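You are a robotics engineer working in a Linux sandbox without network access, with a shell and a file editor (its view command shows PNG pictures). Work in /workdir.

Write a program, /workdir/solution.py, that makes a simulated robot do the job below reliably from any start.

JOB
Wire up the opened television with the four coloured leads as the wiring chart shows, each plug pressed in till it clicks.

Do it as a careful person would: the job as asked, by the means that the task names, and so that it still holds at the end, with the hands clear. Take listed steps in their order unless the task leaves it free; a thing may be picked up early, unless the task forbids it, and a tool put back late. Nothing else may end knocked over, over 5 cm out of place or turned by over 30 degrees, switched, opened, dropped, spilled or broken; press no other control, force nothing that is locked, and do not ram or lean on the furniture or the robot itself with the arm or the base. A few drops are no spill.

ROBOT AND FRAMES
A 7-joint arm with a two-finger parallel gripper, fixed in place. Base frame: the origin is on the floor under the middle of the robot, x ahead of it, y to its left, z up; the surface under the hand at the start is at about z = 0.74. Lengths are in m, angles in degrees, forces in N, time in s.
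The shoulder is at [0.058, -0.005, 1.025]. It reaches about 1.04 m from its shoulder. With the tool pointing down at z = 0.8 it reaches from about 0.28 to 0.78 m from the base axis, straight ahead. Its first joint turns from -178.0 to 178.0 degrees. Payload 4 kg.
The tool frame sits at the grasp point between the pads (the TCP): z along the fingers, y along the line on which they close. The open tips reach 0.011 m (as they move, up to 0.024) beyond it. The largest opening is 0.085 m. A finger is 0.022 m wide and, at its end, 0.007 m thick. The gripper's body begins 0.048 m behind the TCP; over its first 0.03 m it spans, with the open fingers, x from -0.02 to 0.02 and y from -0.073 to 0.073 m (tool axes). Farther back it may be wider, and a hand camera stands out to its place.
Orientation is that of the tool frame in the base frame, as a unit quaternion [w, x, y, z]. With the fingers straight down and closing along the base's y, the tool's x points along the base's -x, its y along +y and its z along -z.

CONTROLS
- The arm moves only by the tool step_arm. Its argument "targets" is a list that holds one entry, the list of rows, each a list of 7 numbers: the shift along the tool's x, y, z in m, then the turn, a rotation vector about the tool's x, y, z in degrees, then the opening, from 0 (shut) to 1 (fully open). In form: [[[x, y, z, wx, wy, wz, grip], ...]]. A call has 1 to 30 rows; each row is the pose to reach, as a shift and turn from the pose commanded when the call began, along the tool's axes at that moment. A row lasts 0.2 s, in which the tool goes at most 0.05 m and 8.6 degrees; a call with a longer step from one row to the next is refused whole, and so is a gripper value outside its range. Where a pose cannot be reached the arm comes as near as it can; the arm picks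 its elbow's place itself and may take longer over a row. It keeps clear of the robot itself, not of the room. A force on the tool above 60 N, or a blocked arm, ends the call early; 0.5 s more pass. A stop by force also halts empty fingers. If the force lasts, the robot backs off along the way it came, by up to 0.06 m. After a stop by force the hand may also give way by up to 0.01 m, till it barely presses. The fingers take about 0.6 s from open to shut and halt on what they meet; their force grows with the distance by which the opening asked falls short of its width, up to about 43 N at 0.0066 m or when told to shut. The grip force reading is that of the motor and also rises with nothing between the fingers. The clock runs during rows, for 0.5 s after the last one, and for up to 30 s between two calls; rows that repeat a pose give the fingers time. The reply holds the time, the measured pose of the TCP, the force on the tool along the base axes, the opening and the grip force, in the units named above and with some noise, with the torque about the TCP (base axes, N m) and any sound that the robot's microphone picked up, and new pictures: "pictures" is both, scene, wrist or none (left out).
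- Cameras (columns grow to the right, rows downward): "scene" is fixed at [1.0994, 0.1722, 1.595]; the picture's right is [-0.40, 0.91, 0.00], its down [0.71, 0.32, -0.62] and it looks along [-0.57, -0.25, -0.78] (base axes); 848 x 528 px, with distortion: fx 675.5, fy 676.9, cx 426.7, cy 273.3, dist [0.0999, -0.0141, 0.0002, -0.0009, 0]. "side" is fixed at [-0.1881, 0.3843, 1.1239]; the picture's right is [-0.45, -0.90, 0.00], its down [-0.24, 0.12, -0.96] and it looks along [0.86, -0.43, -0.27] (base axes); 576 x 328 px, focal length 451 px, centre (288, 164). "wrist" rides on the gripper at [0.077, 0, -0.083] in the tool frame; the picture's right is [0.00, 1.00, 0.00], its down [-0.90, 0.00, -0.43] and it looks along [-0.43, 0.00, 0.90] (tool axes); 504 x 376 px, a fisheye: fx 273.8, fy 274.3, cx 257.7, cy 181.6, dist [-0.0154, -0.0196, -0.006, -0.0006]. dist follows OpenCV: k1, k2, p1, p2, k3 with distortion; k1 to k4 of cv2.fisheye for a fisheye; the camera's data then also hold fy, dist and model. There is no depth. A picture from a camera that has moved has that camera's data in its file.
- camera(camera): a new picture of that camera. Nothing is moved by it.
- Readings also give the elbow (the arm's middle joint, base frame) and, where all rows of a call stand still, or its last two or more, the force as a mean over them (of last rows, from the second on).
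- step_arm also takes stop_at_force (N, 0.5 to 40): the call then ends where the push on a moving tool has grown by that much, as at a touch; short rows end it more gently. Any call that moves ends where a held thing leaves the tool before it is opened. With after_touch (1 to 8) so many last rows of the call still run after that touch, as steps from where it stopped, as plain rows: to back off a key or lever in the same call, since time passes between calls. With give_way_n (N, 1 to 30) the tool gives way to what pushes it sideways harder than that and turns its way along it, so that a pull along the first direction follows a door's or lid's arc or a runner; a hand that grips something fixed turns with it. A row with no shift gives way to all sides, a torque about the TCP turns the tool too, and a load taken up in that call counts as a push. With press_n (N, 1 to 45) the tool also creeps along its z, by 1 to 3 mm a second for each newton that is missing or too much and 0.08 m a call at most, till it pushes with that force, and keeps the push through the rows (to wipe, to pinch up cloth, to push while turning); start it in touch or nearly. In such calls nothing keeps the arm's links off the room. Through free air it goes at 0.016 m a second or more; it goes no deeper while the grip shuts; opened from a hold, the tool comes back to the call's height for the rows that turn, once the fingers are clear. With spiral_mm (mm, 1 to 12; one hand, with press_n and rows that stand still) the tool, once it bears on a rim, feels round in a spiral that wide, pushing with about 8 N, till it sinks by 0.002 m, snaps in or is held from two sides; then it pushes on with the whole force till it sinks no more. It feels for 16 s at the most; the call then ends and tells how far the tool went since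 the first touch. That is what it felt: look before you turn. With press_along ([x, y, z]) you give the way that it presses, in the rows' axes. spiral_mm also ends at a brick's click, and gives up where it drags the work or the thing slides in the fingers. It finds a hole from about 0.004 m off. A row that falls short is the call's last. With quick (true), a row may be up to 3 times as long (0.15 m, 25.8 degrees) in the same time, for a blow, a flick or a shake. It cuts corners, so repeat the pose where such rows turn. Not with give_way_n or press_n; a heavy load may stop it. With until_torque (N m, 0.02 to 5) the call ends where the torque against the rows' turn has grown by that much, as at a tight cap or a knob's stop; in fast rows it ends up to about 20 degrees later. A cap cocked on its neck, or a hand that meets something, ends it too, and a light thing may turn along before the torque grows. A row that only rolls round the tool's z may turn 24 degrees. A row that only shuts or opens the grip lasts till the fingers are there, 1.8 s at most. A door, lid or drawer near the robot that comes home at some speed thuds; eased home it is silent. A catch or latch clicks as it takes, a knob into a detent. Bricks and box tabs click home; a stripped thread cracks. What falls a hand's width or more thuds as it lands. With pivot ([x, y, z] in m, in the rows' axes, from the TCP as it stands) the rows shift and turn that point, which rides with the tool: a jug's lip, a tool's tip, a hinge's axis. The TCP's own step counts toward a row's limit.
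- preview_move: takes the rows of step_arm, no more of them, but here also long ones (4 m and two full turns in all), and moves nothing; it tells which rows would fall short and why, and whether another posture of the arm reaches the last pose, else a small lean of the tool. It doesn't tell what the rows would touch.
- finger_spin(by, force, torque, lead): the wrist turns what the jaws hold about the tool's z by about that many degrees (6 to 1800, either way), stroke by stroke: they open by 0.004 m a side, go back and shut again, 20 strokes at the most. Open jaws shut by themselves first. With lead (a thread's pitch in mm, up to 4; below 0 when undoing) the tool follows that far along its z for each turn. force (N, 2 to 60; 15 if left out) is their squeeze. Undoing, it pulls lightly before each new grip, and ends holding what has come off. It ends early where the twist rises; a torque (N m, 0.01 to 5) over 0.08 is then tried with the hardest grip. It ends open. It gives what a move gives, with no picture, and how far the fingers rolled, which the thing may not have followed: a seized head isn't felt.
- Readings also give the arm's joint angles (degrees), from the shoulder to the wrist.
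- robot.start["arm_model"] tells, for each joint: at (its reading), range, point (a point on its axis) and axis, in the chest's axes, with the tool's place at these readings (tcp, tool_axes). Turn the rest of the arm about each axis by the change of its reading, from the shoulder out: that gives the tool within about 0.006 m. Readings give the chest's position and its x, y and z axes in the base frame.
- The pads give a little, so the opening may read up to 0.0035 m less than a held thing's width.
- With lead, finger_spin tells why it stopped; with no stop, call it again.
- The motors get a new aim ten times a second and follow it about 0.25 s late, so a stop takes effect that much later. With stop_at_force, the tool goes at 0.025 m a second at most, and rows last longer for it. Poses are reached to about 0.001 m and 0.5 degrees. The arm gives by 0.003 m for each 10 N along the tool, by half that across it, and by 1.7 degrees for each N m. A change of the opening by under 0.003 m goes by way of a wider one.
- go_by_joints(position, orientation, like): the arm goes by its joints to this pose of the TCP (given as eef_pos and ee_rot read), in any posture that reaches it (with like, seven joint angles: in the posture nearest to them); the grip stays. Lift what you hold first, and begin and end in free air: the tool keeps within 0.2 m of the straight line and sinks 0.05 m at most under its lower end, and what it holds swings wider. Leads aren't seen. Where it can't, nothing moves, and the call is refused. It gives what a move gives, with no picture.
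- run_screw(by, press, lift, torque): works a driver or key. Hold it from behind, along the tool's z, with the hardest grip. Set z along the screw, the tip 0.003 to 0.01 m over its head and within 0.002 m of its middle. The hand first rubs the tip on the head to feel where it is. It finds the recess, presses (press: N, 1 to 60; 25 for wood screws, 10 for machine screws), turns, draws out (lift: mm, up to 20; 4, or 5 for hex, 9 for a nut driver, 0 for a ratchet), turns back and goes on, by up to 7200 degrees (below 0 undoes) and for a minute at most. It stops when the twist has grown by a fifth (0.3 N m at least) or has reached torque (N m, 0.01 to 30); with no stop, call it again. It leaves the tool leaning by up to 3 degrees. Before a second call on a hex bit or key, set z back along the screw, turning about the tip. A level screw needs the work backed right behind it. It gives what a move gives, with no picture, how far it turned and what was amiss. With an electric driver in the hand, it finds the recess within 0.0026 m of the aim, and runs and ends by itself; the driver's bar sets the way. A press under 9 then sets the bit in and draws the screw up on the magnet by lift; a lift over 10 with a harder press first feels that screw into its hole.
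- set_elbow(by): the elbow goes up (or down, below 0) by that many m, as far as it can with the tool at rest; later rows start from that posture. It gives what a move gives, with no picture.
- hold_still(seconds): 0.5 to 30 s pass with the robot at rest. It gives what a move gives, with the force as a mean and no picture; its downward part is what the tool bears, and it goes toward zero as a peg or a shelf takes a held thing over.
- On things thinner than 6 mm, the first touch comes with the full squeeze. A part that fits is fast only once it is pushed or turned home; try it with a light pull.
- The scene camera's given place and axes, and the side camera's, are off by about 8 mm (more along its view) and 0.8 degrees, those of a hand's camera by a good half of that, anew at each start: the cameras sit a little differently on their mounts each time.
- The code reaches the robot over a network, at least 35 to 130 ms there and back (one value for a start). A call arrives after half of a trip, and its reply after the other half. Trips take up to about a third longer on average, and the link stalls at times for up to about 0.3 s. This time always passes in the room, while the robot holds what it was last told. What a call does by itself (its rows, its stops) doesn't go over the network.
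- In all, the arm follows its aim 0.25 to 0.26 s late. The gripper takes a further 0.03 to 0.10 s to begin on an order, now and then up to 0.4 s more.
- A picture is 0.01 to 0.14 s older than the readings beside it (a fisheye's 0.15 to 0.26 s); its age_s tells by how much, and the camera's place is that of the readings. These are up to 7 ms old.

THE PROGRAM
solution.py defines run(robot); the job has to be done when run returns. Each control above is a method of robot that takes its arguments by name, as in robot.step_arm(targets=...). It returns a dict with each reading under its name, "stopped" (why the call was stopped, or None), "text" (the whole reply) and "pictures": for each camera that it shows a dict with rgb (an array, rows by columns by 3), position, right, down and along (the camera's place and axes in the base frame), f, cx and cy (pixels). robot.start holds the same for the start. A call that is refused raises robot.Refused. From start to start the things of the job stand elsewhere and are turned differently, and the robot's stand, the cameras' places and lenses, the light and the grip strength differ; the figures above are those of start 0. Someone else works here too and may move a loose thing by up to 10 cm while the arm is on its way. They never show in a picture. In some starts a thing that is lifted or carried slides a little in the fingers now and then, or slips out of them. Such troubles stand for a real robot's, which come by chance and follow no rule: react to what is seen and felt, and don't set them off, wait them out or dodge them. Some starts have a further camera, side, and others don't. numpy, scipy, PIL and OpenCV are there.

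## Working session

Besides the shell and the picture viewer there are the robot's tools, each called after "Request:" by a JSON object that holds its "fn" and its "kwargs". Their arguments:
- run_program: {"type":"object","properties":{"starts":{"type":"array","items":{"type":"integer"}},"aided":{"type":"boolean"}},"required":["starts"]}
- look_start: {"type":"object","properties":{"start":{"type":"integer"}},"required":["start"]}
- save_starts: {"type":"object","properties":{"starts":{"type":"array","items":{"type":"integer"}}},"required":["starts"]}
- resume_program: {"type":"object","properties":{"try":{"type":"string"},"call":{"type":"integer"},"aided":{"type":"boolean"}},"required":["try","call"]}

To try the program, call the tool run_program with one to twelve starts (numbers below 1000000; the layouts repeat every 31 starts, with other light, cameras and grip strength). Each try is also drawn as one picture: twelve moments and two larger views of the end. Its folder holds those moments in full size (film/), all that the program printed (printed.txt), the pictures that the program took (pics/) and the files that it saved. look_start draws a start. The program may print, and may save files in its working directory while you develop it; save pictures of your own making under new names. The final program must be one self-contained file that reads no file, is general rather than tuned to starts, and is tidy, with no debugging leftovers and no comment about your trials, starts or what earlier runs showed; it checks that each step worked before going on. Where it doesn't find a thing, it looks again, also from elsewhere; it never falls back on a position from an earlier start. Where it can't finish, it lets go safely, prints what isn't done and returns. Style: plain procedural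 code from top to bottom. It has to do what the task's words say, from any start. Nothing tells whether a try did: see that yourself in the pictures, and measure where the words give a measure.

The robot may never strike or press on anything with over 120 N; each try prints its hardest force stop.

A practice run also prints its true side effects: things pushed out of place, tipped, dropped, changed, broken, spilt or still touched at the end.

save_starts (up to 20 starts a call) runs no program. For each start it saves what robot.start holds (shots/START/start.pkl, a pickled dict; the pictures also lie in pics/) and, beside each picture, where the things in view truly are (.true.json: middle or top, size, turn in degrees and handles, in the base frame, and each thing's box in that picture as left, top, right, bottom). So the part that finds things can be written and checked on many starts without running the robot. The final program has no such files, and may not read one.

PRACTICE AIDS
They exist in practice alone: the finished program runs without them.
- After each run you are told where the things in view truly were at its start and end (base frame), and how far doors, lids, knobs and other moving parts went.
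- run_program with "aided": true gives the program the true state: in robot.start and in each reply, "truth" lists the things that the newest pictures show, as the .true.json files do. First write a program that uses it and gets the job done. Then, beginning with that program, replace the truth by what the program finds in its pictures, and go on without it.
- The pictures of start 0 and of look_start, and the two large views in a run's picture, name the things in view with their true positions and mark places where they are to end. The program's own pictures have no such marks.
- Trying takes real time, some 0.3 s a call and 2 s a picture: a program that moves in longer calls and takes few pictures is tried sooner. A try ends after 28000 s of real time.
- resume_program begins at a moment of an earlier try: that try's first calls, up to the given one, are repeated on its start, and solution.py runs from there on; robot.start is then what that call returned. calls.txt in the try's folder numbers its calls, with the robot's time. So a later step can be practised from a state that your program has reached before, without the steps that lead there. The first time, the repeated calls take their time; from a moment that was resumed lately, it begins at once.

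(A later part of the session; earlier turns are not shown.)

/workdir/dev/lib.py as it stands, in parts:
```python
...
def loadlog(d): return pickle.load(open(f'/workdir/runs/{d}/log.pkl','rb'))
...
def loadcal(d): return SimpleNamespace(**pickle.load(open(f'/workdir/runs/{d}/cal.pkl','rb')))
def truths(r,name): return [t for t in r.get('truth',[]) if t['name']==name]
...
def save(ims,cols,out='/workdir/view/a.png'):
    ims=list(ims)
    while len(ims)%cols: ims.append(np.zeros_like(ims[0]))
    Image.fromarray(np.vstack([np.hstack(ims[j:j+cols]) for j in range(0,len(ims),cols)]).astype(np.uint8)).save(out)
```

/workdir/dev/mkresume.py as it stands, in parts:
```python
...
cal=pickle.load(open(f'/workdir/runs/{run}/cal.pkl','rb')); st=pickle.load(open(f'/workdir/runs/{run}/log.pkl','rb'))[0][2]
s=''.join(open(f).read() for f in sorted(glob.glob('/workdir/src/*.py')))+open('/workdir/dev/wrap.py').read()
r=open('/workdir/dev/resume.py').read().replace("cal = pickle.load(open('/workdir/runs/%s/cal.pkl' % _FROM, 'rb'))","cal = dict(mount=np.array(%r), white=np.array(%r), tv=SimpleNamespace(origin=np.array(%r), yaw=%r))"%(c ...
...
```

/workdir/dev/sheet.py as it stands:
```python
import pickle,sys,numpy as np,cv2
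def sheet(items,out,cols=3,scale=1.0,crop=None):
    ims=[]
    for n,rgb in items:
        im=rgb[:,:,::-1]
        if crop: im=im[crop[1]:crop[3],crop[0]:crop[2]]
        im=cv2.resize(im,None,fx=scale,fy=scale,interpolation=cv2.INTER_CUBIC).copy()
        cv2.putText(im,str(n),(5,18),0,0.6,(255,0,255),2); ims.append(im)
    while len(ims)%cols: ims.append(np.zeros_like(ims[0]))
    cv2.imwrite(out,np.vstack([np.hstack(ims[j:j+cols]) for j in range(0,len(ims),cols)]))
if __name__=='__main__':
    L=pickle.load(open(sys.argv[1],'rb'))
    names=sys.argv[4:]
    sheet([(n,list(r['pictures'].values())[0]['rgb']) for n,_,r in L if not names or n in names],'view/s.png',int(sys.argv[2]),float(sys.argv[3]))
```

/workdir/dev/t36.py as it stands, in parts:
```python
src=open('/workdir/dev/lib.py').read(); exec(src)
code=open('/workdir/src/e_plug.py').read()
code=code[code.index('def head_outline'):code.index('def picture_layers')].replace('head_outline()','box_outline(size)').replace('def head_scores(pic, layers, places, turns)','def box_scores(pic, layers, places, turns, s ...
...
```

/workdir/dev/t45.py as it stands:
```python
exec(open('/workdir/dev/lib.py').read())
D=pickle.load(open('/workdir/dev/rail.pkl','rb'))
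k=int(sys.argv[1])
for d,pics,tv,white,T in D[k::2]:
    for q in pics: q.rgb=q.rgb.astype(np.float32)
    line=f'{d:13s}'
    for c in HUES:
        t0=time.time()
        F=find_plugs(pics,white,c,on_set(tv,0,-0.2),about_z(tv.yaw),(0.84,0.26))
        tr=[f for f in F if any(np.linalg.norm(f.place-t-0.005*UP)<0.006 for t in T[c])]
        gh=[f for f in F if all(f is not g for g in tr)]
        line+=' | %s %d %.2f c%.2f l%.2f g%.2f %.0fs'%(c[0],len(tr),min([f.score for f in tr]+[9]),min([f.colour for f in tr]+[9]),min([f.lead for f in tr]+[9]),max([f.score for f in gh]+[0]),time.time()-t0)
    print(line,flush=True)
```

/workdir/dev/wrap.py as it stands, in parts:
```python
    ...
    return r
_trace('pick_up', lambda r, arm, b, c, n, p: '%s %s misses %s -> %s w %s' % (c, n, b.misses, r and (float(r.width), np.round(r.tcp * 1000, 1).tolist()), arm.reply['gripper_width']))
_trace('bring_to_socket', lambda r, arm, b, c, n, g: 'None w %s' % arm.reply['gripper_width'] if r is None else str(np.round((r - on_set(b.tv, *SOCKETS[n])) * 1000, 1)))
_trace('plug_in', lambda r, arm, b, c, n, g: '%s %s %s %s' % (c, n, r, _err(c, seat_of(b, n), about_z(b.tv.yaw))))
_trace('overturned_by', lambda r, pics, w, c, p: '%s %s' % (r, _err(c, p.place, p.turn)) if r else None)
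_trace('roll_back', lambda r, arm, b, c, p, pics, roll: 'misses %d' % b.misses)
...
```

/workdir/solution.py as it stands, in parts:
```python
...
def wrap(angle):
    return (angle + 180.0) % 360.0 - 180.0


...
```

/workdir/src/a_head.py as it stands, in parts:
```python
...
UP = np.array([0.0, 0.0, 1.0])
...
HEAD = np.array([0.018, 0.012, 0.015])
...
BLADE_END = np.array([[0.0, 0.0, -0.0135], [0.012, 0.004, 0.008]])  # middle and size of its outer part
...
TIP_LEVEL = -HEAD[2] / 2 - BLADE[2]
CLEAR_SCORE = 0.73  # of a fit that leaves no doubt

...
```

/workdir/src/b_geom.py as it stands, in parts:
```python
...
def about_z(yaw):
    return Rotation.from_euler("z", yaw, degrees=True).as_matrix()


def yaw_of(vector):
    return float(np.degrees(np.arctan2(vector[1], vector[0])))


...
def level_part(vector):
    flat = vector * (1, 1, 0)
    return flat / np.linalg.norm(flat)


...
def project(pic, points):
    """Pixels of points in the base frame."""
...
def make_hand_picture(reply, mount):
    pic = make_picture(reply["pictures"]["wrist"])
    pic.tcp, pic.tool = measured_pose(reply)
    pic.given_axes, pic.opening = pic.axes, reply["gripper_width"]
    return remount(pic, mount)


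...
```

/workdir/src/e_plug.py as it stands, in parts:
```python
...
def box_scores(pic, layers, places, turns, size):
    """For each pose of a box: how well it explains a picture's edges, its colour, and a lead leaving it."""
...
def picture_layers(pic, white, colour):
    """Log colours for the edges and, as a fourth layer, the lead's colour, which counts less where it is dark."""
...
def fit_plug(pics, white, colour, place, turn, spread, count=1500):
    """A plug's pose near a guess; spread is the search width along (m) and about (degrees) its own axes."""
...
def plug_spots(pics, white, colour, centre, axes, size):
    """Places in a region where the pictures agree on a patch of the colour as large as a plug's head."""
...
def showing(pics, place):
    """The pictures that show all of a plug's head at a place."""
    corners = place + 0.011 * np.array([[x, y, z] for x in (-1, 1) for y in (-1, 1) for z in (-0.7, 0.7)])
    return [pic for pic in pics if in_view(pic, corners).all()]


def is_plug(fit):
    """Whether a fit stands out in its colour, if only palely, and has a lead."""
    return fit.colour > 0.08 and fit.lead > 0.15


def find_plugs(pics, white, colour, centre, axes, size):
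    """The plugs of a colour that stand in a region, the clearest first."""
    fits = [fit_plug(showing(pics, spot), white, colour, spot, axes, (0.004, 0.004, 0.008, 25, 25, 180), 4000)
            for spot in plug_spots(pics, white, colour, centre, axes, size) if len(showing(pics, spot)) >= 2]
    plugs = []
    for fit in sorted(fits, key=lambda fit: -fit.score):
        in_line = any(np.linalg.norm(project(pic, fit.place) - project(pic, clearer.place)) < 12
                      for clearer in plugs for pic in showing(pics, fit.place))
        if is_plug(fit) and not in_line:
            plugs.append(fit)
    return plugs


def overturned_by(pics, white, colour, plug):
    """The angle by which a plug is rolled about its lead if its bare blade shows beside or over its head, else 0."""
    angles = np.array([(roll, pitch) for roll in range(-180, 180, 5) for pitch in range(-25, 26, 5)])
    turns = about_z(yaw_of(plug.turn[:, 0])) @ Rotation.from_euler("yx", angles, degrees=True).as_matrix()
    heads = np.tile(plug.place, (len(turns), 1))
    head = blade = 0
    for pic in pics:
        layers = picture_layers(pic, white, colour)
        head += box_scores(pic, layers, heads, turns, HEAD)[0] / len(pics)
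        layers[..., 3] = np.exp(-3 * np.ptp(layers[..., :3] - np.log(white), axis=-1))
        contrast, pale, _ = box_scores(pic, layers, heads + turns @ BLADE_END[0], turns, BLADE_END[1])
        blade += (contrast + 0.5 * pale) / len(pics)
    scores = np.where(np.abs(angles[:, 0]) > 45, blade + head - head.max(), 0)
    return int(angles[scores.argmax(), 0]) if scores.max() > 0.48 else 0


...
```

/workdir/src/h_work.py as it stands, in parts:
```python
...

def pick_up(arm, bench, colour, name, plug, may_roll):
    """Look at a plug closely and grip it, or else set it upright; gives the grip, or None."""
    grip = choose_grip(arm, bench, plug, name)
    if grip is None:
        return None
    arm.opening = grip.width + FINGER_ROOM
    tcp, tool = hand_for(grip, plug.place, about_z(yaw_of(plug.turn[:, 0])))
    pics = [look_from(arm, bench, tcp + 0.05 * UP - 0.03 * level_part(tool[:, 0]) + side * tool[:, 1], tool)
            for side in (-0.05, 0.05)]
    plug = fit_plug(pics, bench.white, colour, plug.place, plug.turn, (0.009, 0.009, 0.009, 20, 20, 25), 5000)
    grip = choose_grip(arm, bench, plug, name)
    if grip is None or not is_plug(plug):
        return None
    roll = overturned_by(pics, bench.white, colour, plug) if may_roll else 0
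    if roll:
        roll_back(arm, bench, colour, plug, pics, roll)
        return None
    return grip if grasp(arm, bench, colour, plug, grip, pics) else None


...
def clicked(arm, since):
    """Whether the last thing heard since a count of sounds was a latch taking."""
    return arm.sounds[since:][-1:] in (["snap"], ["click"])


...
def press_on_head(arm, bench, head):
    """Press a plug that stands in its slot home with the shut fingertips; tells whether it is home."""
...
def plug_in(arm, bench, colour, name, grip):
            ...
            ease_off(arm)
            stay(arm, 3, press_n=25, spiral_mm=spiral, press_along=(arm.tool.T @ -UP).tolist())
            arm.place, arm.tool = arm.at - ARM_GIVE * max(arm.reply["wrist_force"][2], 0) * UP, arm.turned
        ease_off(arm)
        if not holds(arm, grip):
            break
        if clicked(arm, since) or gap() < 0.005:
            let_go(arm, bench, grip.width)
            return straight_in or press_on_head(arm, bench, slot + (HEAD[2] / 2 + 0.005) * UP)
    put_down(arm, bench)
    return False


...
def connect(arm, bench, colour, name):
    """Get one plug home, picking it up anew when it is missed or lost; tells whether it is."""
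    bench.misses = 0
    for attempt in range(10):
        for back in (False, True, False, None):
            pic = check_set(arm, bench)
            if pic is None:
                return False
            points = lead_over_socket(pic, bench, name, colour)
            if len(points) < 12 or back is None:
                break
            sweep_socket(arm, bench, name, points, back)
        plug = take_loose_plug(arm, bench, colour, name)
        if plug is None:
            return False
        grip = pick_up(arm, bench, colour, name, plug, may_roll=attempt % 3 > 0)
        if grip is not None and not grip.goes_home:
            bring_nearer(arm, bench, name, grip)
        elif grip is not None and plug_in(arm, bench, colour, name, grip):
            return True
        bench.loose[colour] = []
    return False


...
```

```bash
cd /workdir; python3 dev/t43.py
```

```text
[-0.194 -0.2   -0.028] 3 (np.float64(0.79), np.float64(0.2), np.float64(0.47), array([-0.197, -0.199, -0.02 ]))
[-0.14  -0.196 -0.028] 4 (np.float64(0.65), np.float64(0.23), np.float64(0.05), array([-0.142, -0.198, -0.02 ]))
[-0.354 -0.262 -0.024] 2 (np.float64(0.22), np.float64(0.05), np.float64(0.02), array([-0.352, -0.259, -0.017]))
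[-0.274 -0.208 -0.016] 2 (np.float64(0.21), np.float64(0.07), np.float64(0.01), array([-0.27 , -0.207, -0.024]))
[-0.326 -0.186 -0.02 ] 2 (np.float64(0.17), np.float64(0.04), np.float64(0.05), array([-0.326, -0.185, -0.017]))
[-0.272 -0.182 -0.012] 2 (np.float64(0.26), np.float64(0.11), np.float64(0.03), array([-0.268, -0.183, -0.02 ]))
[-0.306 -0.182  0.   ] 2 (np.float64(0.17), np.float64(0.06), np.float64(0.02), array([-0.31 , -0.182,  0.008]))
[-0.28  -0.256 -0.02 ] 3 (np.float64(0.19), np.float64(0.06), np.float64(0.01), array([-0.281, -0.253, -0.012]))
  true 3 0.79 0.2 0.47 [-0.198 -0.199 -0.021]
  true 4 0.81 0.22 0.48 [-0.145 -0.195 -0.02 ]
[-0.194 -0.2   -0.024] 3 (np.float64(0.79), np.float64(0.2), np.float64(0.48), array([-0.195, -0.199, -0.017]))
[-0.14  -0.196 -0.016] 4 (np.float64(0.81), np.float64(0.23), np.float64(0.48), array([-0.144, -0.194, -0.018]))
[-0.288 -0.33  -0.02 ] 1 None
[-0.312 -0.184 -0.016] 2 (np.float64(0.19), np.float64(0.08), np.float64(0.04), array([-0.316, -0.184, -0.019]))
[-0.362 -0.26  -0.02 ] 2 (np.float64(0.23), np.float64(0.08), np.float64(-0.0), array([-0.358, -0.26 , -0.021]))
[-0.396 -0.33  -0.012] 1 None
[-0.292 -0.18   0.012] 2 (np.float64(0.2), np.float64(0.07), np.float64(0.05), array([-0.288, -0.182,  0.004]))
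[-0.332 -0.186 -0.02 ] 2 (np.float64(0.19), np.float64(0.08), np.float64(0.04), array([-0.328, -0.186, -0.023]))
  true 3 0.79 0.2 0.47 [-0.195 -0.199 -0.017]
  true 4 0.81 0.23 0.48 [-0.144 -0.194 -0.018]
```

```bash
cd /workdir; python3 - <<'EOF'
p='/workdir/src/e_plug.py'
s=open(p).read()
old=s[s.index('def find_plugs('):s.index('def overturned_by(')]
new='''def fit_at_spot(pics, white, colour, spot, axes):
    """A plug's pose round a spot; as that may be some way off, a middling fit is made anew from where it ended."""
    for _ in range(2):
        fit = fit_plug(pics, white, colour, spot, axes, (0.004, 0.004, 0.008, 25, 25, 180), 4000)
        if not 0.5 < fit.score < 0.8:
            break
        spot = fit.place
    return fit


def find_plugs(pics, white, colour, centre, axes, size):
    """The plugs of a colour in a region; two that stand side by side as in the rail bear each other out."""
    fits = [fit_at_spot(showing(pics, spot), white, colour, spot, axes)
            for spot in plug_spots(pics, white, colour, centre, axes, size) if len(showing(pics, spot)) >= 2]
    plugs = []
    for fit in sorted(fits, key=lambda fit: -fit.score):
        in_line = any(np.linalg.norm(project(pic, fit.place) - project(pic, clearer.place)) < 12
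                      for clearer in plugs for pic in showing(pics, fit.place))
        if is_plug(fit) and not in_line:
            plugs.append(fit)
    for plug in plugs:
        gaps = [np.abs(axes.T @ (other.place - plug.place)) for other in plugs]
        plug.score += 0.15 * any(np.all(np.abs(gap - (RAIL_PITCH, 0, 0)) < (0.005, 0.015, 0.005)) for gap in gaps)
    return plugs


'''
open(p,'w').write(s.replace(old,new))
p='/workdir/src/a_head.py'
s=open(p).read()
s=s.replace('''CLEAR_SCORE = 0.73''','''RAIL_PITCH = 0.0525  # between a lead's two plugs in their rail
CLEAR_SCORE = 0.73''')
open(p,'w').write(s)
EOF
export OMP_NUM_THREADS=1; (python3 dev/t45.py 0 > /tmp/o0 & python3 dev/t45.py 1 > /tmp/o1; wait); cat /tmp/o0 /tmp/o1 | sed 's/ c0\.[0-9]* l0\.[0-9]*//g'
```

```text
Still running in the background as job /tmp/bash_jobs.1000/0b965eed8277 (pid 6290).
```

```bash
cd /workdir; grep -v '^$' runs/022_start122/printed.txt | cut -c1-130 | tail -n +91 | grep -E 'fit_plug orange n2|overturned|pick_up|plug_in|roll_back|Not done' | head -70; ls dev; head -30 dev/t38.py dev/t39.py dev/t40.py dev/t41.py
```

```text
#270 t641 fit_plug orange n2 s0.98 c0.47 l0.68 err [ 3.8  0.8 -6.5] yaw 61 tilt 21/84
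#276 t651 pick_up orange LIGHT misses 0 -> (0.018, [0.0, -9.6, 27.9]) w 0.0174
#290 t690 plug_in orange LIGHT False err [ 1.9 22.3 11.9] yaw 49 tilt 0/89
#301 t723 fit_plug orange n2 s0.99 c0.53 l0.75 err [ 4.7  0.8 -5.6] yaw 80 tilt 16/89
#308 t735 pick_up orange LIGHT misses 1 -> None w 0.0233
#319 t766 fit_plug orange n2 s0.94 c0.45 l0.69 err [ 4.   0.9 -4.4] yaw 77 tilt 15/87
#324 t774 pick_up orange LIGHT misses 0 -> (0.018, [0.0, -10.6, 27.2]) w 0.0174
#339 t805 plug_in orange LIGHT False err [ 3.8 23.5 11.9] yaw 35 tilt 0/85
#350 t842 fit_plug orange n2 s0.85 c0.34 l0.66 err [ 3.2  1.5 -6.1] yaw 69 tilt 14/85
#356 t852 pick_up orange LIGHT misses 1 -> None w 0.0226
#367 t884 fit_plug orange n2 s1.00 c0.48 l0.68 err [ 3.9  1.1 -6.3] yaw 62 tilt 19/83
#374 t895 pick_up orange LIGHT misses 2 -> None w 0.0289
#385 t926 fit_plug orange n2 s0.97 c0.49 l0.73 err [ 4.4  0.5 -5.5] yaw 65 tilt 15/84
#392 t937 pick_up orange LIGHT misses 3 -> None w 0.0226
#412 t996 fit_plug orange n2 s0.86 c0.41 l0.58 err [ 2.9  1.2 -4.9] yaw 45 tilt 16/76
#419 t1006 pick_up orange LIGHT misses 1 -> None w 0.0229
#430 t1040 fit_plug orange n2 s1.02 c0.52 l0.68 err [ 4.5  0.8 -5.3] yaw 44 tilt 24/75
#434 t1047 pick_up orange LIGHT misses 0 -> (0.018, [0.0, -10.6, 27.3]) w 0.0174
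#447 t1076 plug_in orange LIGHT True err [ 1.9 12.3 -5.1] yaw -5 tilt 0/86
#452 t1087 fit_plug orange n2 s0.55 c-0.00 l0.18 err [ 5.2 21.6  5.7] yaw 20 tilt 8/80 proud -4.0
#467 t1131 fit_plug orange n2 s0.90 c0.44 l0.66 err [ 3.   1.  -5.9] yaw 55 tilt 16/80
#473 t1140 pick_up orange LIGHT misses 1 -> None w 0.0228
#484 t1172 fit_plug orange n2 s0.73 c0.46 l0.03 err [ 3.4 -0.2 -6.1] yaw 68 tilt 45/75
#484 t1172 pick_up orange LIGHT misses 1 -> None w 0.0287
#495 t1205 fit_plug orange n2 s1.02 c0.50 l0.69 err [ 3.3  1.5 -6.3] yaw 46 tilt 25/75
#500 t1214 pick_up orange LIGHT misses 2 -> None w 0.0288
#511 t1244 fit_plug orange n2 s0.90 c0.45 l0.64 err [ 3.1  1.1 -5.4] yaw 47 tilt 23/75
#517 t1254 pick_up orange LIGHT misses 3 -> None w 0.0228
#528 t1286 fit_plug orange n2 s0.99 c0.51 l0.66 err [ 4.1  0.6 -4.8] yaw 46 tilt 25/75
#533 t1294 pick_up orange LIGHT misses 0 -> (0.018, [0.0, -16.2, 25.2]) w 0.0172
#547 t1334 plug_in orange LIGHT True err [-2.  10.9 -5.1] yaw 61 tilt 0/90
#552 t1346 fit_plug orange n2 s0.66 c0.27 l0.39 err [ 3.9  5.6 -5. ] yaw 70 tilt 10/90 proud 1.0
base.py
brief.sh
cal0.pkl
cam.py
drops.py
ex1.py
ex2.py
ex3.py
ex4.py
ex5.py
far.py
flip.py
lib.py
mkbands.py
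mkrail.py
mkresume.py
mont.py
mont2.py
rail.pkl
resume.py
sheet.py
shift.py
t1.py
t10.py
t11.py
t12.py
t13.py
t14.py
t15.py
t16.py
t17.py
t18.py
t19.py
t2.py
t20.py
t21.py
t22.py
t23.py
t24.py
t25.py
t26.py
t27.py
t28.py
t29.py
t3.py
t30.py
t31.py
t32.py
t33.py
t34.py
t35.py
t36.py
t37.py
t38.py
t39.py
t4.py
t40.py
t41.py
t42.py
t43.py
t44.py
t45.py
t5.py
t6.py
t7.py
t8.py
t9.py
wrap.py
yank.py
==> dev/t38.py <==
exec(open('/workdir/dev/lib.py').read())
ims=[]
for d,calls in (('018_start5',[35,36,37,38,39,40,41,42]),('018_start9',[40,41,42,66,79,80,81,139])):
    L=loadlog(d); cal=loadcal(d)
    for i in calls:
        r=L[i][2]
        if not (r.get('pictures') and 'wrist' in r['pictures']): print(d,i,'no pic'); ims.append(np.zeros((360,360,3),np.uint8)); continue
        pic=make_hand_picture(r,cal.mount)
        c=project(pic,on_set(cal.tv,0.1,-0.1,0)); half=90; x0,y0=int(c[0])-half,int(c[1])-half; s=2
        ims.append(cv2.warpAffine(pic.rgb.astype(np.uint8),np.array([[s,0,-x0*s],[0,s,-y0*s]],float),(2*half*s,2*half*s),flags=cv2.INTER_CUBIC))
save(ims,4)
L=loadlog('018_start5')
for i,(n,k,r) in enumerate(L):
    if r.get('stopped') and 'changed' not in r['stopped']: print(i,r['stopped'][:150],r['wrist_force'],r['eef_pos'])

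==> dev/t39.py <==
exec(open('/workdir/dev/lib.py').read())
d='019_start14'; L=loadlog(d); cal=loadcal(d)
arm=make_arm(SimpleNamespace(start=L[0][2]))
pics=[make_hand_picture(L[i][2],cal.mount) for i in range(77,81)]
fits=find_plugs(pics,cal.white,'orange',on_set(cal.tv,0,-0.2),about_z(cal.tv.yaw),(0.84,0.26))
print([t for t in truths(L[80][2],'orange plug')])
for f in fits[:2]: print(f.place,f.score,Rotation.from_matrix(f.turn).as_euler('xyz',degrees=True))
plug=fits[0]; seat=on_set(cal.tv,*SOCKETS['LIGHT'],SEAT_LEVEL); height=cal.tv.origin[2]+CARRY_HEIGHT+0.01
outward=outward_turn(arm,seat,cal.tv.yaw); print(arm.span,outward)
for q,l in ((0, 0), (outward, 0), (outward, 25), (outward, 37),(outward,50), (outward, -20), (0, 25), (0, -20)):
    g=make_grip(q,l)
    print(q,l,[round(float(np.linalg.norm(t-arm.hand_length*r[:,2]-arm.shoulder)-arm.span),3) for p,tn in ((plug.place,squeezed(plug,g)),(seat,about_z(cal.tv.yaw))) for z in (p[2],height) for t,r in [hand_for(g,at_height(p,z),tn)]])
save([draw_head(p,[plug]) for p in showing(pics,plug.place)],4)

==> dev/t40.py <==
exec(open('/workdir/dev/lib.py').read())
ims=[]
for d,calls in (('020_start14',[47,48,49]),('020_start16',[46,47,48])):
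    L=loadlog(d); cal=loadcal(d)
    for i in calls:
        r=L[i][2]; pic=make_hand_picture(r,cal.mount)
        c=project(pic,on_set(cal.tv,-0.178,-0.139,-0.023)); half=100; x0,y0=int(c[0])-half,int(c[1])-half; s=2
        ims.append(cv2.warpAffine(pic.rgb.astype(np.uint8),np.array([[s,0,-x0*s],[0,s,-y0*s]],float),(2*half*s,2*half*s),flags=cv2.INTER_CUBIC))
save(ims,3)

==> dev/t41.py <==
exec(open('/workdir/dev/lib.py').read())
d='021_start14'; L=loadlog(d); cal=loadcal(d)
for a,b,n in cal.marks:
    if n=='pick_up' and a>40:
        for i in range(a+2,b-2):
            r=L[i][2]; p,t=measured_pose(r); R=about_z(cal.tv.yaw)
            if i>=b-4: print(i,np.round(R.T@(p+TIP_REACH*t[:,2]-cal.tv.origin),3),'z axis',np.round(R.T@t[:,2],2),'closing',np.round(R.T@t[:,1],2),r['gripper_width'],(r['stopped'] or '')[:20])
        print()
```

```bash
cd /workdir; cat /tmp/bash_jobs.1000/0b965eed8277/stdout; cat > dev/t46.py <<'EOF'
exec(open('/workdir/dev/lib.py').read())
d='022_start122'; L=loadlog(d); cal=loadcal(d)
ims=[]
for i in (167,206,222,252,270,301,350,430):
    for j in (i-1,i):
        r=L[j][2]; pic=make_hand_picture(r,cal.mount)
        T=[t for t in truths(r,'orange plug') if t['tilt']>30][0]
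        c=project(pic,np.array(T['centre'])); half=45; x0,y0=int(c[0])-half,int(c[1])-half; s=4
        ims.append(cv2.warpAffine(pic.rgb.astype(np.uint8),np.array([[s,0,-x0*s],[0,s,-y0*s]],float),(2*half*s,2*half*s),flags=cv2.INTER_CUBIC))
save(ims,4)
EOF
python3 dev/t46.py
```

```text
022_start150  | r 2 1.21 g0.00 5s | o 2 1.11 g0.00 14s | y 2 1.26 g0.00 8s | b 2 1.15 g0.00 6s
022_start136  | r 2 1.14 g0.00 7s | o 2 1.03 g0.00 17s | y 2 1.20 g0.00 19s | b 2 1.08 g0.00 6s
022_start122  | r 2 1.21 g0.00 6s | o 2 0.94 g0.00 17s | y 2 1.25 g0.50 16s | b 2 1.05 g0.00 6s
022_start108  | r 2 1.25 g0.00 7s | o 2 1.03 g0.00 10s | y 2 1.26 g0.49 13s | b 2 1.07 g0.00 6s
021_start16   | r 2 1.05 g0.00 6s | o 2 0.97 g0.00 19s | y 2 1.13 g0.00 15s | b 2 1.04 g0.00 5s
019_start9    | r 2 1.20 g0.00 5s | o 2 1.14 g0.00 20s | y 2 1.22 g0.00 19s | b 2 1.14 g0.00 6s
019_start28   | r 2 1.20 g0.00 6s | o 2 1.05 g0.00 18s | y 2 1.17 g0.00 19s | b 2 1.15 g0.00 6s
017_start24   | r 2 1.12 g0.00 6s | o 2 1.03 g0.00 21s | y 2 1.15 g0.00 17s | b 2 1.08 g0.00 6s
014_start8    | r 2 1.16 g0.00 6s | o 2 1.03 g0.00 18s | y 2 1.22 g0.49 15s | b 2 1.08 g0.00 6s
014_start2    | r 2 1.27 g0.00 6s | o 2 0.97 g0.00 14s | y 2 1.22 g0.50 11s | b 2 1.07 g0.00 6s
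013_start3    | r 2 1.19 g0.00 6s | o 2 1.08 g0.00 17s | y 2 1.22 g0.00 14s | b 2 1.11 g0.00 6s
012_start29   | r 2 1.14 g0.00 6s | o 2 0.99 g0.54 17s | y 2 1.20 g0.47 16s | b 2 1.02 g0.00 6s
011_start22   | r 2 1.14 g0.00 6s | o 2 1.07 g0.00 18s | y 2 1.17 g0.46 18s | b 2 1.05 g0.00 6s
010_start18   | r 2 1.21 g0.00 6s | o 2 1.08 g0.00 17s | y 2 1.23 g0.00 17s | b 2 1.14 g0.00 6s
010_start13   | r 2 1.25 g0.00 6s | o 2 1.11 g0.00 20s | y 2 1.28 g0.00 18s | b 2 1.15 g0.00 6s
009_start11   | r 2 1.19 g0.00 5s | o 2 1.08 g0.00 11s | y 2 1.17 g0.49 7s | b 2 1.06 g0.00 6s
008_start19   | r 2 1.18 g0.00 5s | o 2 1.01 g0.00 10s | y 2 1.20 g0.00 5s | b 2 1.01 g0.00 6s
022_start143  | r 2 1.03 g0.00 5s | o 2 0.95 g0.00 11s | y 2 1.07 g0.00 12s | b 2 0.96 g0.00 7s
022_start129  | r 2 1.18 g0.00 6s | o 2 1.09 g0.00 23s | y 2 1.19 g0.00 20s | b 2 1.09 g0.00 6s
022_start115  | r 2 1.12 g0.00 6s | o 2 0.98 g0.00 11s | y 2 1.15 g0.46 14s | b 2 1.03 g0.00 7s
022_start101  | r 2 1.15 g0.00 6s | o 2 1.06 g0.53 26s | y 2 1.18 g0.00 15s | b 2 1.14 g0.00 6s
021_start14   | r 2 1.12 g0.00 6s | o 2 1.06 g0.00 21s | y 2 1.22 g0.00 17s | b 2 1.03 g0.00 6s
019_start5    | r 2 1.23 g0.00 6s | o 2 1.08 g0.00 10s | y 2 1.23 g0.00 15s | b 2 1.18 g0.00 6s
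018_start21   | r 2 1.21 g0.00 6s | o 2 1.09 g0.00 22s | y 2 1.24 g0.48 15s | b 2 1.13 g0.00 6s
015_start12   | r 2 1.12 g0.00 6s | o 2 0.99 g0.00 23s | y 2 1.22 g0.50 17s | b 2 1.05 g0.00 6s
014_start26   | r 2 1.14 g0.00 6s | o 2 0.97 g0.00 18s | y 2 1.16 g0.00 18s | b 2 1.06 g0.00 6s
013_start30   | r 2 1.09 g0.00 6s | o 2 1.02 g0.00 18s | y 2 1.13 g0.00 13s | b 2 1.04 g0.00 6s
013_start15   | r 2 1.26 g0.00 6s | o 2 1.06 g0.00 13s | y 2 1.28 g0.00 14s | b 2 1.11 g0.00 6s
012_start0    | r 2 1.16 g0.00 6s | o 2 1.04 g0.00 14s | y 2 1.18 g0.00 16s | b 2 1.04 g0.00 6s
010_start20   | r 2 1.20 g0.00 6s | o 2 1.09 g0.00 21s | y 2 1.23 g0.00 18s | b 2 1.12 g0.00 6s
010_start17   | r 2 1.16 g0.00 5s | o 2 1.08 g0.00 13s | y 2 1.24 g0.00 5s | b 2 1.10 g0.00 6s
009_start6    | r 2 1.04 g0.00 6s | o 2 0.98 g0.00 25s | y 2 1.07 g0.00 16s | b 2 0.97 g0.00 6s
009_start10   | r 2 1.29 g0.00 6s | o 2 1.13 g0.00 19s | y 2 1.27 g0.00 15s | b 2 1.16 g0.00 6s
```

View /workdir/view/a.png

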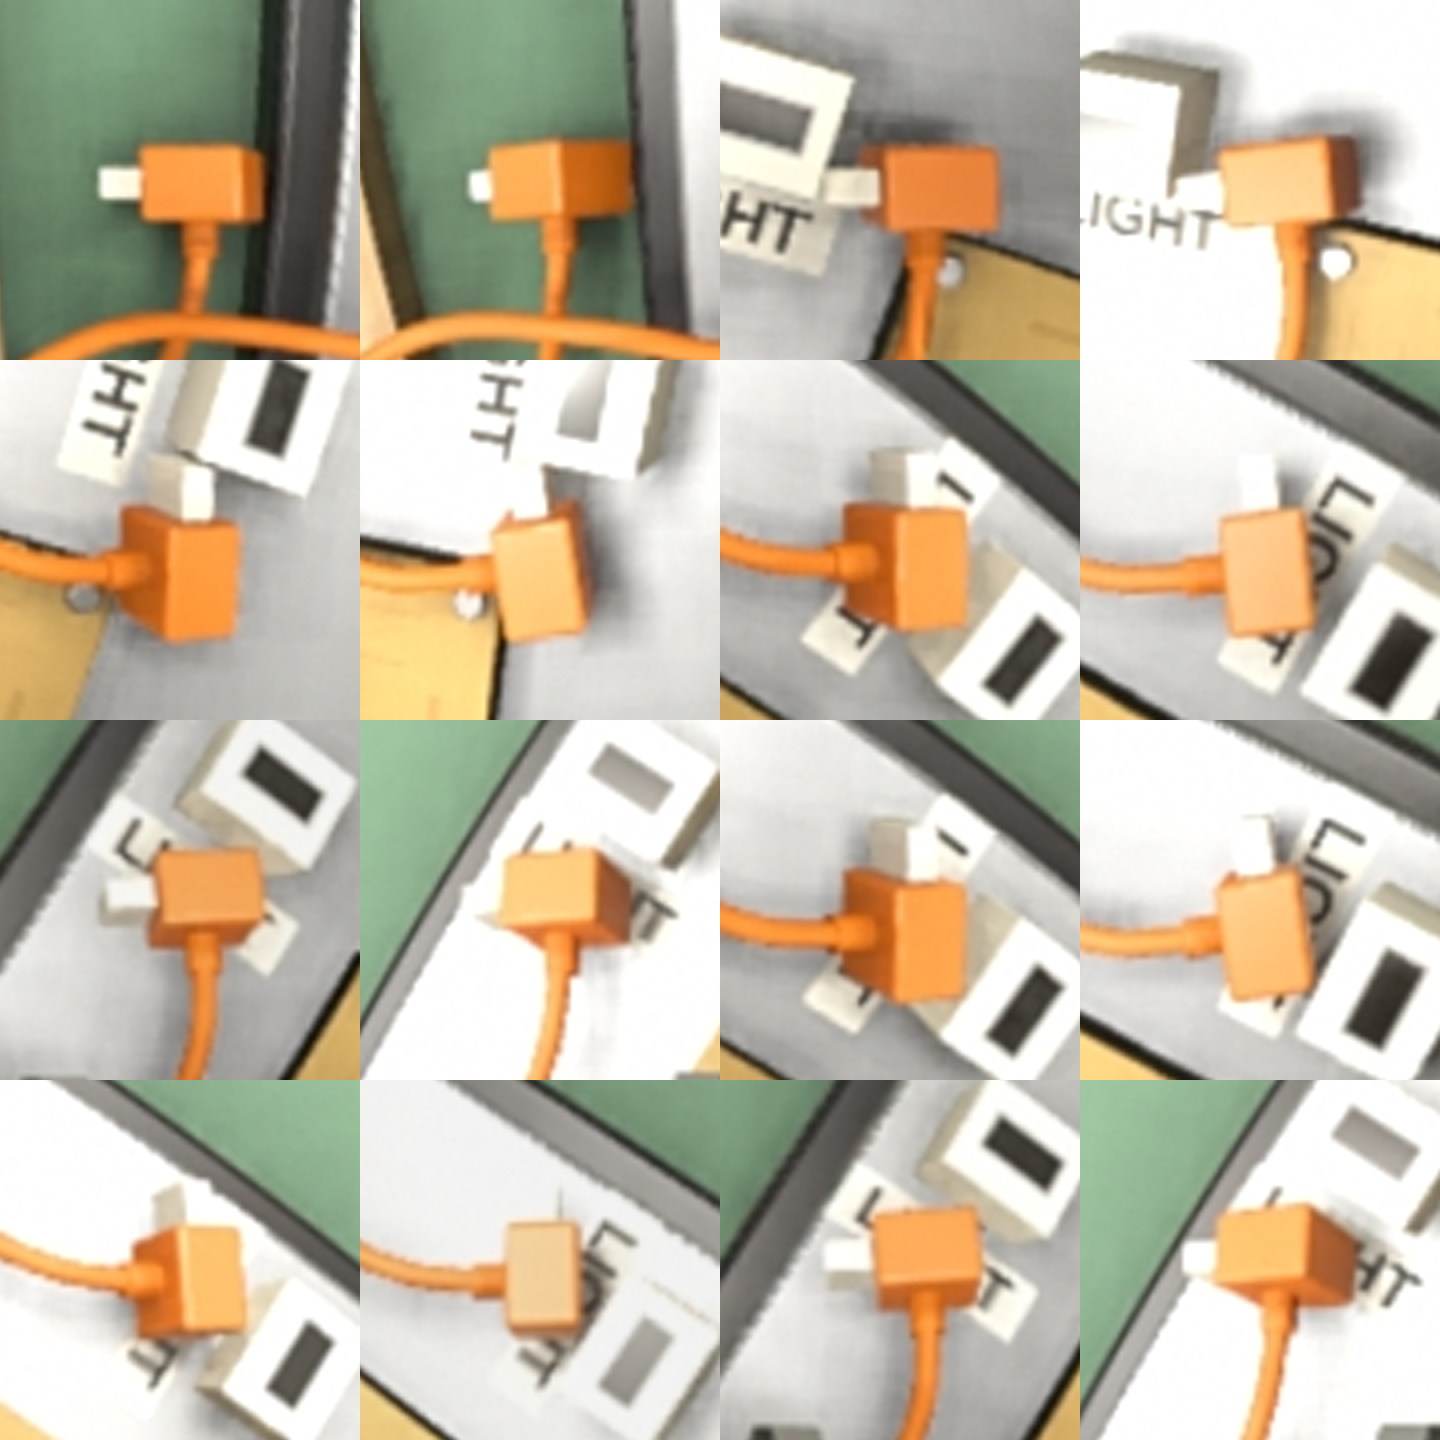

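```bash
cd /workdir; cat > dev/mkclose.py <<'EOF'
exec(open('/workdir/dev/lib.py').read())
import os
out=[]; rng=np.random.default_rng(0)
for p in sorted(glob.glob('/workdir/runs/*/cal.pkl'),reverse=True):
    d=os.path.basename(os.path.dirname(p))
    if d<'012': continue
    try: C=loadcal(d); L=loadlog(d)
    except Exception as e: continue
    for a,b,n in getattr(C,'marks',[]):
        if n!='pick_up' or b-a<2: continue
        rs=[L[i][2] for i in range(a,min(b,a+4)) if L[i][2].get('pictures') and 'wrist' in L[i][2]['pictures']][:2]
        if len(rs)<2: continue
        pics=[make_hand_picture(r,C.mount) for r in rs]
        mid=np.mean([q.tcp for q in pics],0)+0.03*level_part(pics[0].tool[:,0])+0.021*pics[0].tool[:,2]-0.05*UP
        T=[t for t in rs[1].get('truth',[]) if t['name'].endswith(' plug')]
        if not T: continue
        t=min(T,key=lambda t:np.linalg.norm(np.array(t['centre'])-mid))
        if np.linalg.norm(np.array(t['centre'])-mid)>0.025: continue
        rail=t['tilt']<12 and abs(t['centre'][2]-0.758)<0.0025
        if rail and rng.random()>0.15: continue
        for q in pics: q.rgb=q.rgb.astype(np.uint8)
        out.append((d,a,pics,C.tv,C.white,t,rail))
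print(len(out),sum(o[-1] for o in out),np.histogram([o[5]['tilt'] for o in out],[0,12,30,45,60,120,150,181]))
pickle.dump(out,open('/workdir/dev/close.pkl','wb'))
EOF
python3 dev/mkclose.py
cat > dev/t47.py <<'EOF'
exec(open('/workdir/dev/lib.py').read())
D=pickle.load(open('/workdir/dev/close.pkl','rb'))
k=int(sys.argv[1]); out=[]
for n,(d,a,pics,tv,white,t,rail) in enumerate(D):
    if n%2!=k: continue
    for q in pics: q.rgb=q.rgb.astype(np.float32)
    c=t['name'].split()[0]
    f=fit_plug(pics,white,c,np.array(t['centre'])+0.005*np.cos(np.radians(t['tilt']))*UP,about_z(tv.yaw),(0.006,0.006,0.004,25,25,180),5000)
    f=fit_plug(pics,white,c,f.place,f.turn,(0.009,0.009,0.009,20,20,25),3000)
    out.append((n,f))
pickle.dump(out,open(f'/tmp/closefit{k}.pkl','wb'))
EOF
export OMP_NUM_THREADS=1; time (python3 dev/t47.py 0 & python3 dev/t47.py 1; wait)
```

```text
184 36 (array([85, 11,  1,  3, 27,  6, 51]), array([  0,  12,  30,  45,  60, 120, 150, 181]))
real	3m15.771s
user	5m57.726s
sys	0m18.931s
```

```bash
cd /workdir; cat > dev/t48.py <<'EOF'
exec(open('/workdir/dev/lib.py').read())
D=pickle.load(open('/workdir/dev/close.pkl','rb'))
F=dict(pickle.load(open('/tmp/closefit0.pkl','rb'))+pickle.load(open('/tmp/closefit1.pkl','rb')))
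def blade_scores(pics, white, colour, plug):
    angles = np.array([(roll, pitch) for roll in range(-180, 180, 5) for pitch in range(-25, 26, 5)])
    turns = about_z(yaw_of(plug.turn[:, 0])) @ Rotation.from_euler("yx", angles, degrees=True).as_matrix()
    heads = np.tile(plug.place, (len(turns), 1))
    head = blade = 0
    for pic in pics:
        layers = picture_layers(pic, white, colour)
        head += box_scores(pic, layers, heads, turns, HEAD)[0] / len(pics)
        layers[..., 3] = np.exp(-3 * np.ptp(layers[..., :3] - np.log(white), axis=-1))
        contrast, pale, _ = box_scores(pic, layers, heads + turns @ BLADE_END[0], turns, BLADE_END[1])
        blade += (contrast + 0.5 * pale) / len(pics)
    return angles,head,blade
k=int(sys.argv[1]); out=[]
for n,(d,a,pics,tv,white,t,rail) in enumerate(D):
    if n%2!=k: continue
    for q in pics: q.rgb=q.rgb.astype(np.float32)
    c=t['name'].split()[0]; f=F[n]
    sp=(0.003,0.003,0.003,10,15,10)
    up=fit_plug(pics,white,c,f.place,f.turn,sp,800)
    side=fit_plug(pics,white,c,f.place,f.turn@Rotation.from_euler('y',90,degrees=True).as_matrix(),sp,800)
    ang,head,blade=blade_scores(pics,white,c,f)
    s=np.where(np.abs(ang[:,0])>45,blade+head-head.max(),0)
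    hs=head[(np.abs(ang[:,0])>45)&(np.abs(ang[:,0])<135)].max()-head[(np.abs(ang[:,0])<=45)|(np.abs(ang[:,0])>=135)].max()
    out.append((t['tilt'],d,a,c,rail,f.score,f.lead,side.score-up.score,hs,s.max(),ang[s.argmax(),0],s[(ang[:,0]<-45)&(ang[:,0]>-135)].max(),s[(ang[:,0]>45)&(ang[:,0]<135)].max()))
pickle.dump(out,open(f'/tmp/closeo{k}.pkl','wb'))
EOF
export OMP_NUM_THREADS=1; time (python3 dev/t48.py 0 & python3 dev/t48.py 1; wait)
python3 - <<'EOF'
import pickle,numpy as np
O=sorted(pickle.load(open('/tmp/closeo0.pkl','rb'))+pickle.load(open('/tmp/closeo1.pkl','rb')))
U=[o for o in O if o[0]<30]
for j,nm in ((7,'refit diff'),(8,'head diff'),(9,'blade')): print(nm,np.round(np.percentile([o[j] for o in U],[0,10,50,90,97,100]),3))
for o in O:
    if 30<=o[0]<135 or (o[0]<30 and (o[7]>-0.005 or o[9]>0.42)): print('%3d %-13s %3d %-6s %d s%.2f l%.2f refit %+.3f head %+.3f blade %.2f at %4d  -%.2f +%.2f'%o)
U=[o for o in O if o[0]>=135]
for j,nm in ((7,'refit diff'),(8,'head diff'),(9,'blade')): print(nm,np.round(np.percentile([o[j] for o in U],[0,10,50,90,97,100]),3))
EOF
```

```text
refit diff [-0.202 -0.152 -0.116 -0.059 -0.048 -0.013]
head diff [-0.15  -0.069 -0.04  -0.013 -0.004  0.009]
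blade [0.187 0.218 0.274 0.366 0.412 0.455]
  0 017_start24   167 yellow 0 s1.11 l0.79 refit -0.155 head -0.029 blade 0.45 at   95  -0.35 +0.45
  0 017_start24   174 yellow 0 s1.12 l0.78 refit -0.152 head -0.029 blade 0.43 at   95  -0.35 +0.43
 25 019_start5    101 yellow 0 s1.31 l0.80 refit -0.150 head -0.040 blade 0.43 at  -70  -0.43 +0.25
 41 019_start14    43 yellow 0 s1.26 l0.39 refit -0.097 head -0.014 blade 0.38 at  115  -0.37 +0.38
 45 019_start5    151 orange 0 s1.03 l0.57 refit -0.049 head +0.003 blade 0.26 at  -60  -0.26 +0.25
 58 018_start9    128 yellow 0 s1.03 l0.19 refit +0.096 head -0.017 blade 0.55 at   70  -0.50 +0.55
 58 018_start9    139 yellow 0 s1.04 l0.17 refit +0.075 head +0.022 blade 0.55 at   85  -0.51 +0.55
 75 022_start122  429 orange 0 s1.02 l0.67 refit -0.109 head -0.028 blade 0.42 at   75  -0.31 +0.42
 75 022_start122  483 orange 0 s0.96 l0.63 refit -0.080 head -0.008 blade 0.40 at   80  -0.25 +0.40
 75 022_start122  494 orange 0 s1.02 l0.69 refit -0.121 head -0.031 blade 0.39 at   70  -0.29 +0.39
 75 022_start122  510 orange 0 s0.91 l0.64 refit -0.029 head -0.016 blade 0.36 at   80  -0.33 +0.36
 75 022_start122  527 orange 0 s0.99 l0.66 refit -0.088 head -0.024 blade 0.42 at   70  -0.29 +0.42
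 76 022_start122  411 orange 0 s0.86 l0.59 refit -0.024 head +0.011 blade 0.34 at   80  -0.34 +0.34
 79 018_start9     93 yellow 0 s1.00 l0.24 refit +0.096 head +0.028 blade 0.67 at   90  -0.51 +0.67
 79 018_start9    108 yellow 0 s1.14 l0.63 refit -0.139 head -0.056 blade 0.81 at   85  -0.47 +0.81
 80 018_start9     79 yellow 0 s1.14 l0.61 refit -0.139 head -0.056 blade 0.77 at   70  -0.55 +0.77
 80 022_start122  466 orange 0 s0.90 l0.65 refit -0.073 head -0.000 blade 0.37 at -100  -0.37 +0.35
 82 022_start122  251 orange 0 s1.00 l0.76 refit -0.196 head -0.067 blade 0.37 at   75  -0.28 +0.37
 83 022_start122  366 orange 0 s1.00 l0.69 refit -0.115 head -0.006 blade 0.42 at   85  -0.32 +0.42
 84 018_start5    197 orange 0 s0.92 l0.57 refit -0.143 head -0.036 blade 0.54 at  -85  -0.54 +0.21
 84 022_start122  269 orange 0 s0.98 l0.67 refit -0.092 head +0.023 blade 0.39 at   85  -0.33 +0.39
 84 022_start122  384 orange 0 s0.97 l0.73 refit -0.183 head -0.032 blade 0.37 at   80  -0.37 +0.37
 85 022_start122  349 orange 0 s0.85 l0.65 refit -0.138 head -0.024 blade 0.34 at   95  -0.33 +0.34
 87 022_start122  318 orange 0 s0.94 l0.68 refit -0.076 head +0.025 blade 0.36 at   90  -0.29 +0.36
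 89 022_start122  300 orange 0 s0.99 l0.76 refit -0.171 head -0.033 blade 0.39 at   90  -0.29 +0.39
 90 018_start9     40 yellow 0 s0.96 l0.30 refit +0.156 head +0.055 blade 0.61 at   80  -0.52 +0.61
 90 018_start9     48 yellow 0 s0.96 l0.29 refit +0.160 head +0.086 blade 0.61 at   85  -0.56 +0.61
 90 018_start9     56 yellow 0 s0.95 l0.29 refit +0.179 head +0.067 blade 0.59 at   80  -0.52 +0.59
 90 018_start9     64 yellow 0 s0.95 l0.22 refit +0.154 head +0.049 blade 0.69 at   90  -0.57 +0.69
 90 019_start5     44 yellow 0 s0.95 l0.10 refit -0.025 head -0.014 blade 0.39 at -105  -0.39 +0.22
 90 019_start5     62 yellow 0 s0.96 l0.22 refit -0.042 head +0.018 blade 0.43 at   75  -0.34 +0.43
 90 022_start122  205 orange 0 s0.90 l0.62 refit -0.065 head -0.016 blade 0.51 at   95  -0.22 +0.51
 90 022_start122  221 orange 0 s0.95 l0.66 refit -0.116 head -0.038 blade 0.44 at   90  -0.32 +0.44
 94 019_start5     80 yellow 0 s1.02 l0.39 refit +0.064 head +0.015 blade 0.61 at   95  -0.40 +0.61
126 015_start21   688 yellow 0 s0.88 l0.47 refit -0.023 head -0.034 blade 0.56 at -125  -0.56 +0.40
refit diff [-0.139 -0.113 -0.042 -0.015  0.004  0.03 ]
head diff [-0.075 -0.056 -0.013  0.013  0.028  0.036]
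blade [0.259 0.447 0.639 0.798 0.874 0.909]
real	2m30.713s
user	4m39.801s
sys	0m7.201s
```

```bash
cd /workdir; python3 - <<'EOF'
import glob,re
n=0
for p in sorted(glob.glob('/workdir/runs/*/printed.txt')):
    last=None; buf=[]
    for l in open(p):
        if not l.strip(): continue
        if ' pick_up ' in l: buf=[]
        buf.append(l)
        if re.search(r' plug_in .* True',l):
            n+=1
            s=re.findall('snap|click|pop',''.join(buf))
            if s[-1:]!=['snap']: print(p.split('/')[-2],s,l.strip()[:120])
print(n)
EOF
python3 - <<'EOF'
import pickle
D=pickle.load(open('/workdir/dev/close.pkl','rb'))
print(D[0][5]); print([d[5] for d in D if d[5]['tilt']==90][:2])
EOF
```

```text
015_start21 [] #725 t1934 plug_in yellow SPEAKER True err [-50.3  37.2  27.3] yaw -134 tilt 0/146
022_start122 [] #447 t1076 plug_in orange LIGHT True err [ 1.9 12.3 -5.1] yaw -5 tilt 0/86
022_start122 [] #547 t1334 plug_in orange LIGHT True err [-2.  10.9 -5.1] yaw 61 tilt 0/90
398
{'name': 'red plug', 'centre': [0.596, -0.115, 0.758], 'size': [0.018, 0.012, 0.025], 'yaw': -180.0, 'tilt': 0, 'foot_top_z': [0.746, 0.771]}
[{'name': 'orange plug', 'centre': [0.718, -0.176, 0.772], 'size': [0.018, 0.012, 0.025], 'yaw': 102.0, 'tilt': 90, 'foot_top_z': [0.762, 0.782]}, {'name': 'orange plug', 'centre': [0.718, -0.176, 0.772], 'size': [0.018, 0.012, 0.025], 'yaw': 102.0, 'tilt': 90, 'foot_top_z': [0.762, 0.782]}]
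```

```bash
cd /workdir; python3 - <<'EOF'
def sub(p,old,new):
    p='/workdir/src/'+p; s=open(p).read(); assert s.count(old)==1,(p,old); open(p,'w').write(s.replace(old,new))
sub('e_plug.py','def overturned_by(pics, white, colour, plug):','def overturned_by(pics, white, colour, plug, least_score):')
sub('e_plug.py','scores.max() > 0.48 else 0','scores.max() > least_score else 0')
sub('h_work.py','''def pick_up(arm, bench, colour, name, plug, may_roll):
    """Look at a plug closely and grip it, or else set it upright; gives the grip, or None."""
''','''def pick_up(arm, bench, colour, name, plug, attempt):
    """Look at a plug closely and grip it, or else set it upright; gives the grip, or None.

    The more attempts have failed, the fainter a sign of overturning is believed, though not on every third.
    """
''')
sub('h_work.py','''overturned_by(pics, bench.white, colour, plug) if may_roll else 0''','''overturned_by(pics, bench.white, colour, plug, max(0.52 - 0.04 * attempt, 0.33)) if attempt % 3 else 0''')
sub('h_work.py','may_roll=attempt % 3 > 0)','attempt)')
sub('h_work.py','''            return straight_in or press_on_head(arm, bench, slot + (HEAD[2] / 2 + 0.005) * UP)
''','''            home = straight_in or press_on_head(arm, bench, slot + (HEAD[2] / 2 + 0.005) * UP)
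            return home and clicked(arm, since)
''')
p='/workdir/dev/wrap.py'; s=open(p).read()
s=s.replace("lambda r, arm, b, c, n, p: '%s %s misses","lambda r, arm, b, c, n, p, att: '%s %s misses").replace("lambda r, pics, w, c, p: '%s %s' %","lambda r, pics, w, c, p, ls: '%s %s' %")
open(p,'w').write(s)
EOF
cat src/*.py dev/wrap.py > solution.py; python3 -c "import ast;ast.parse(open('solution.py').read())"; awk 'length>120' src/*.py
```

```text
(no output)
```

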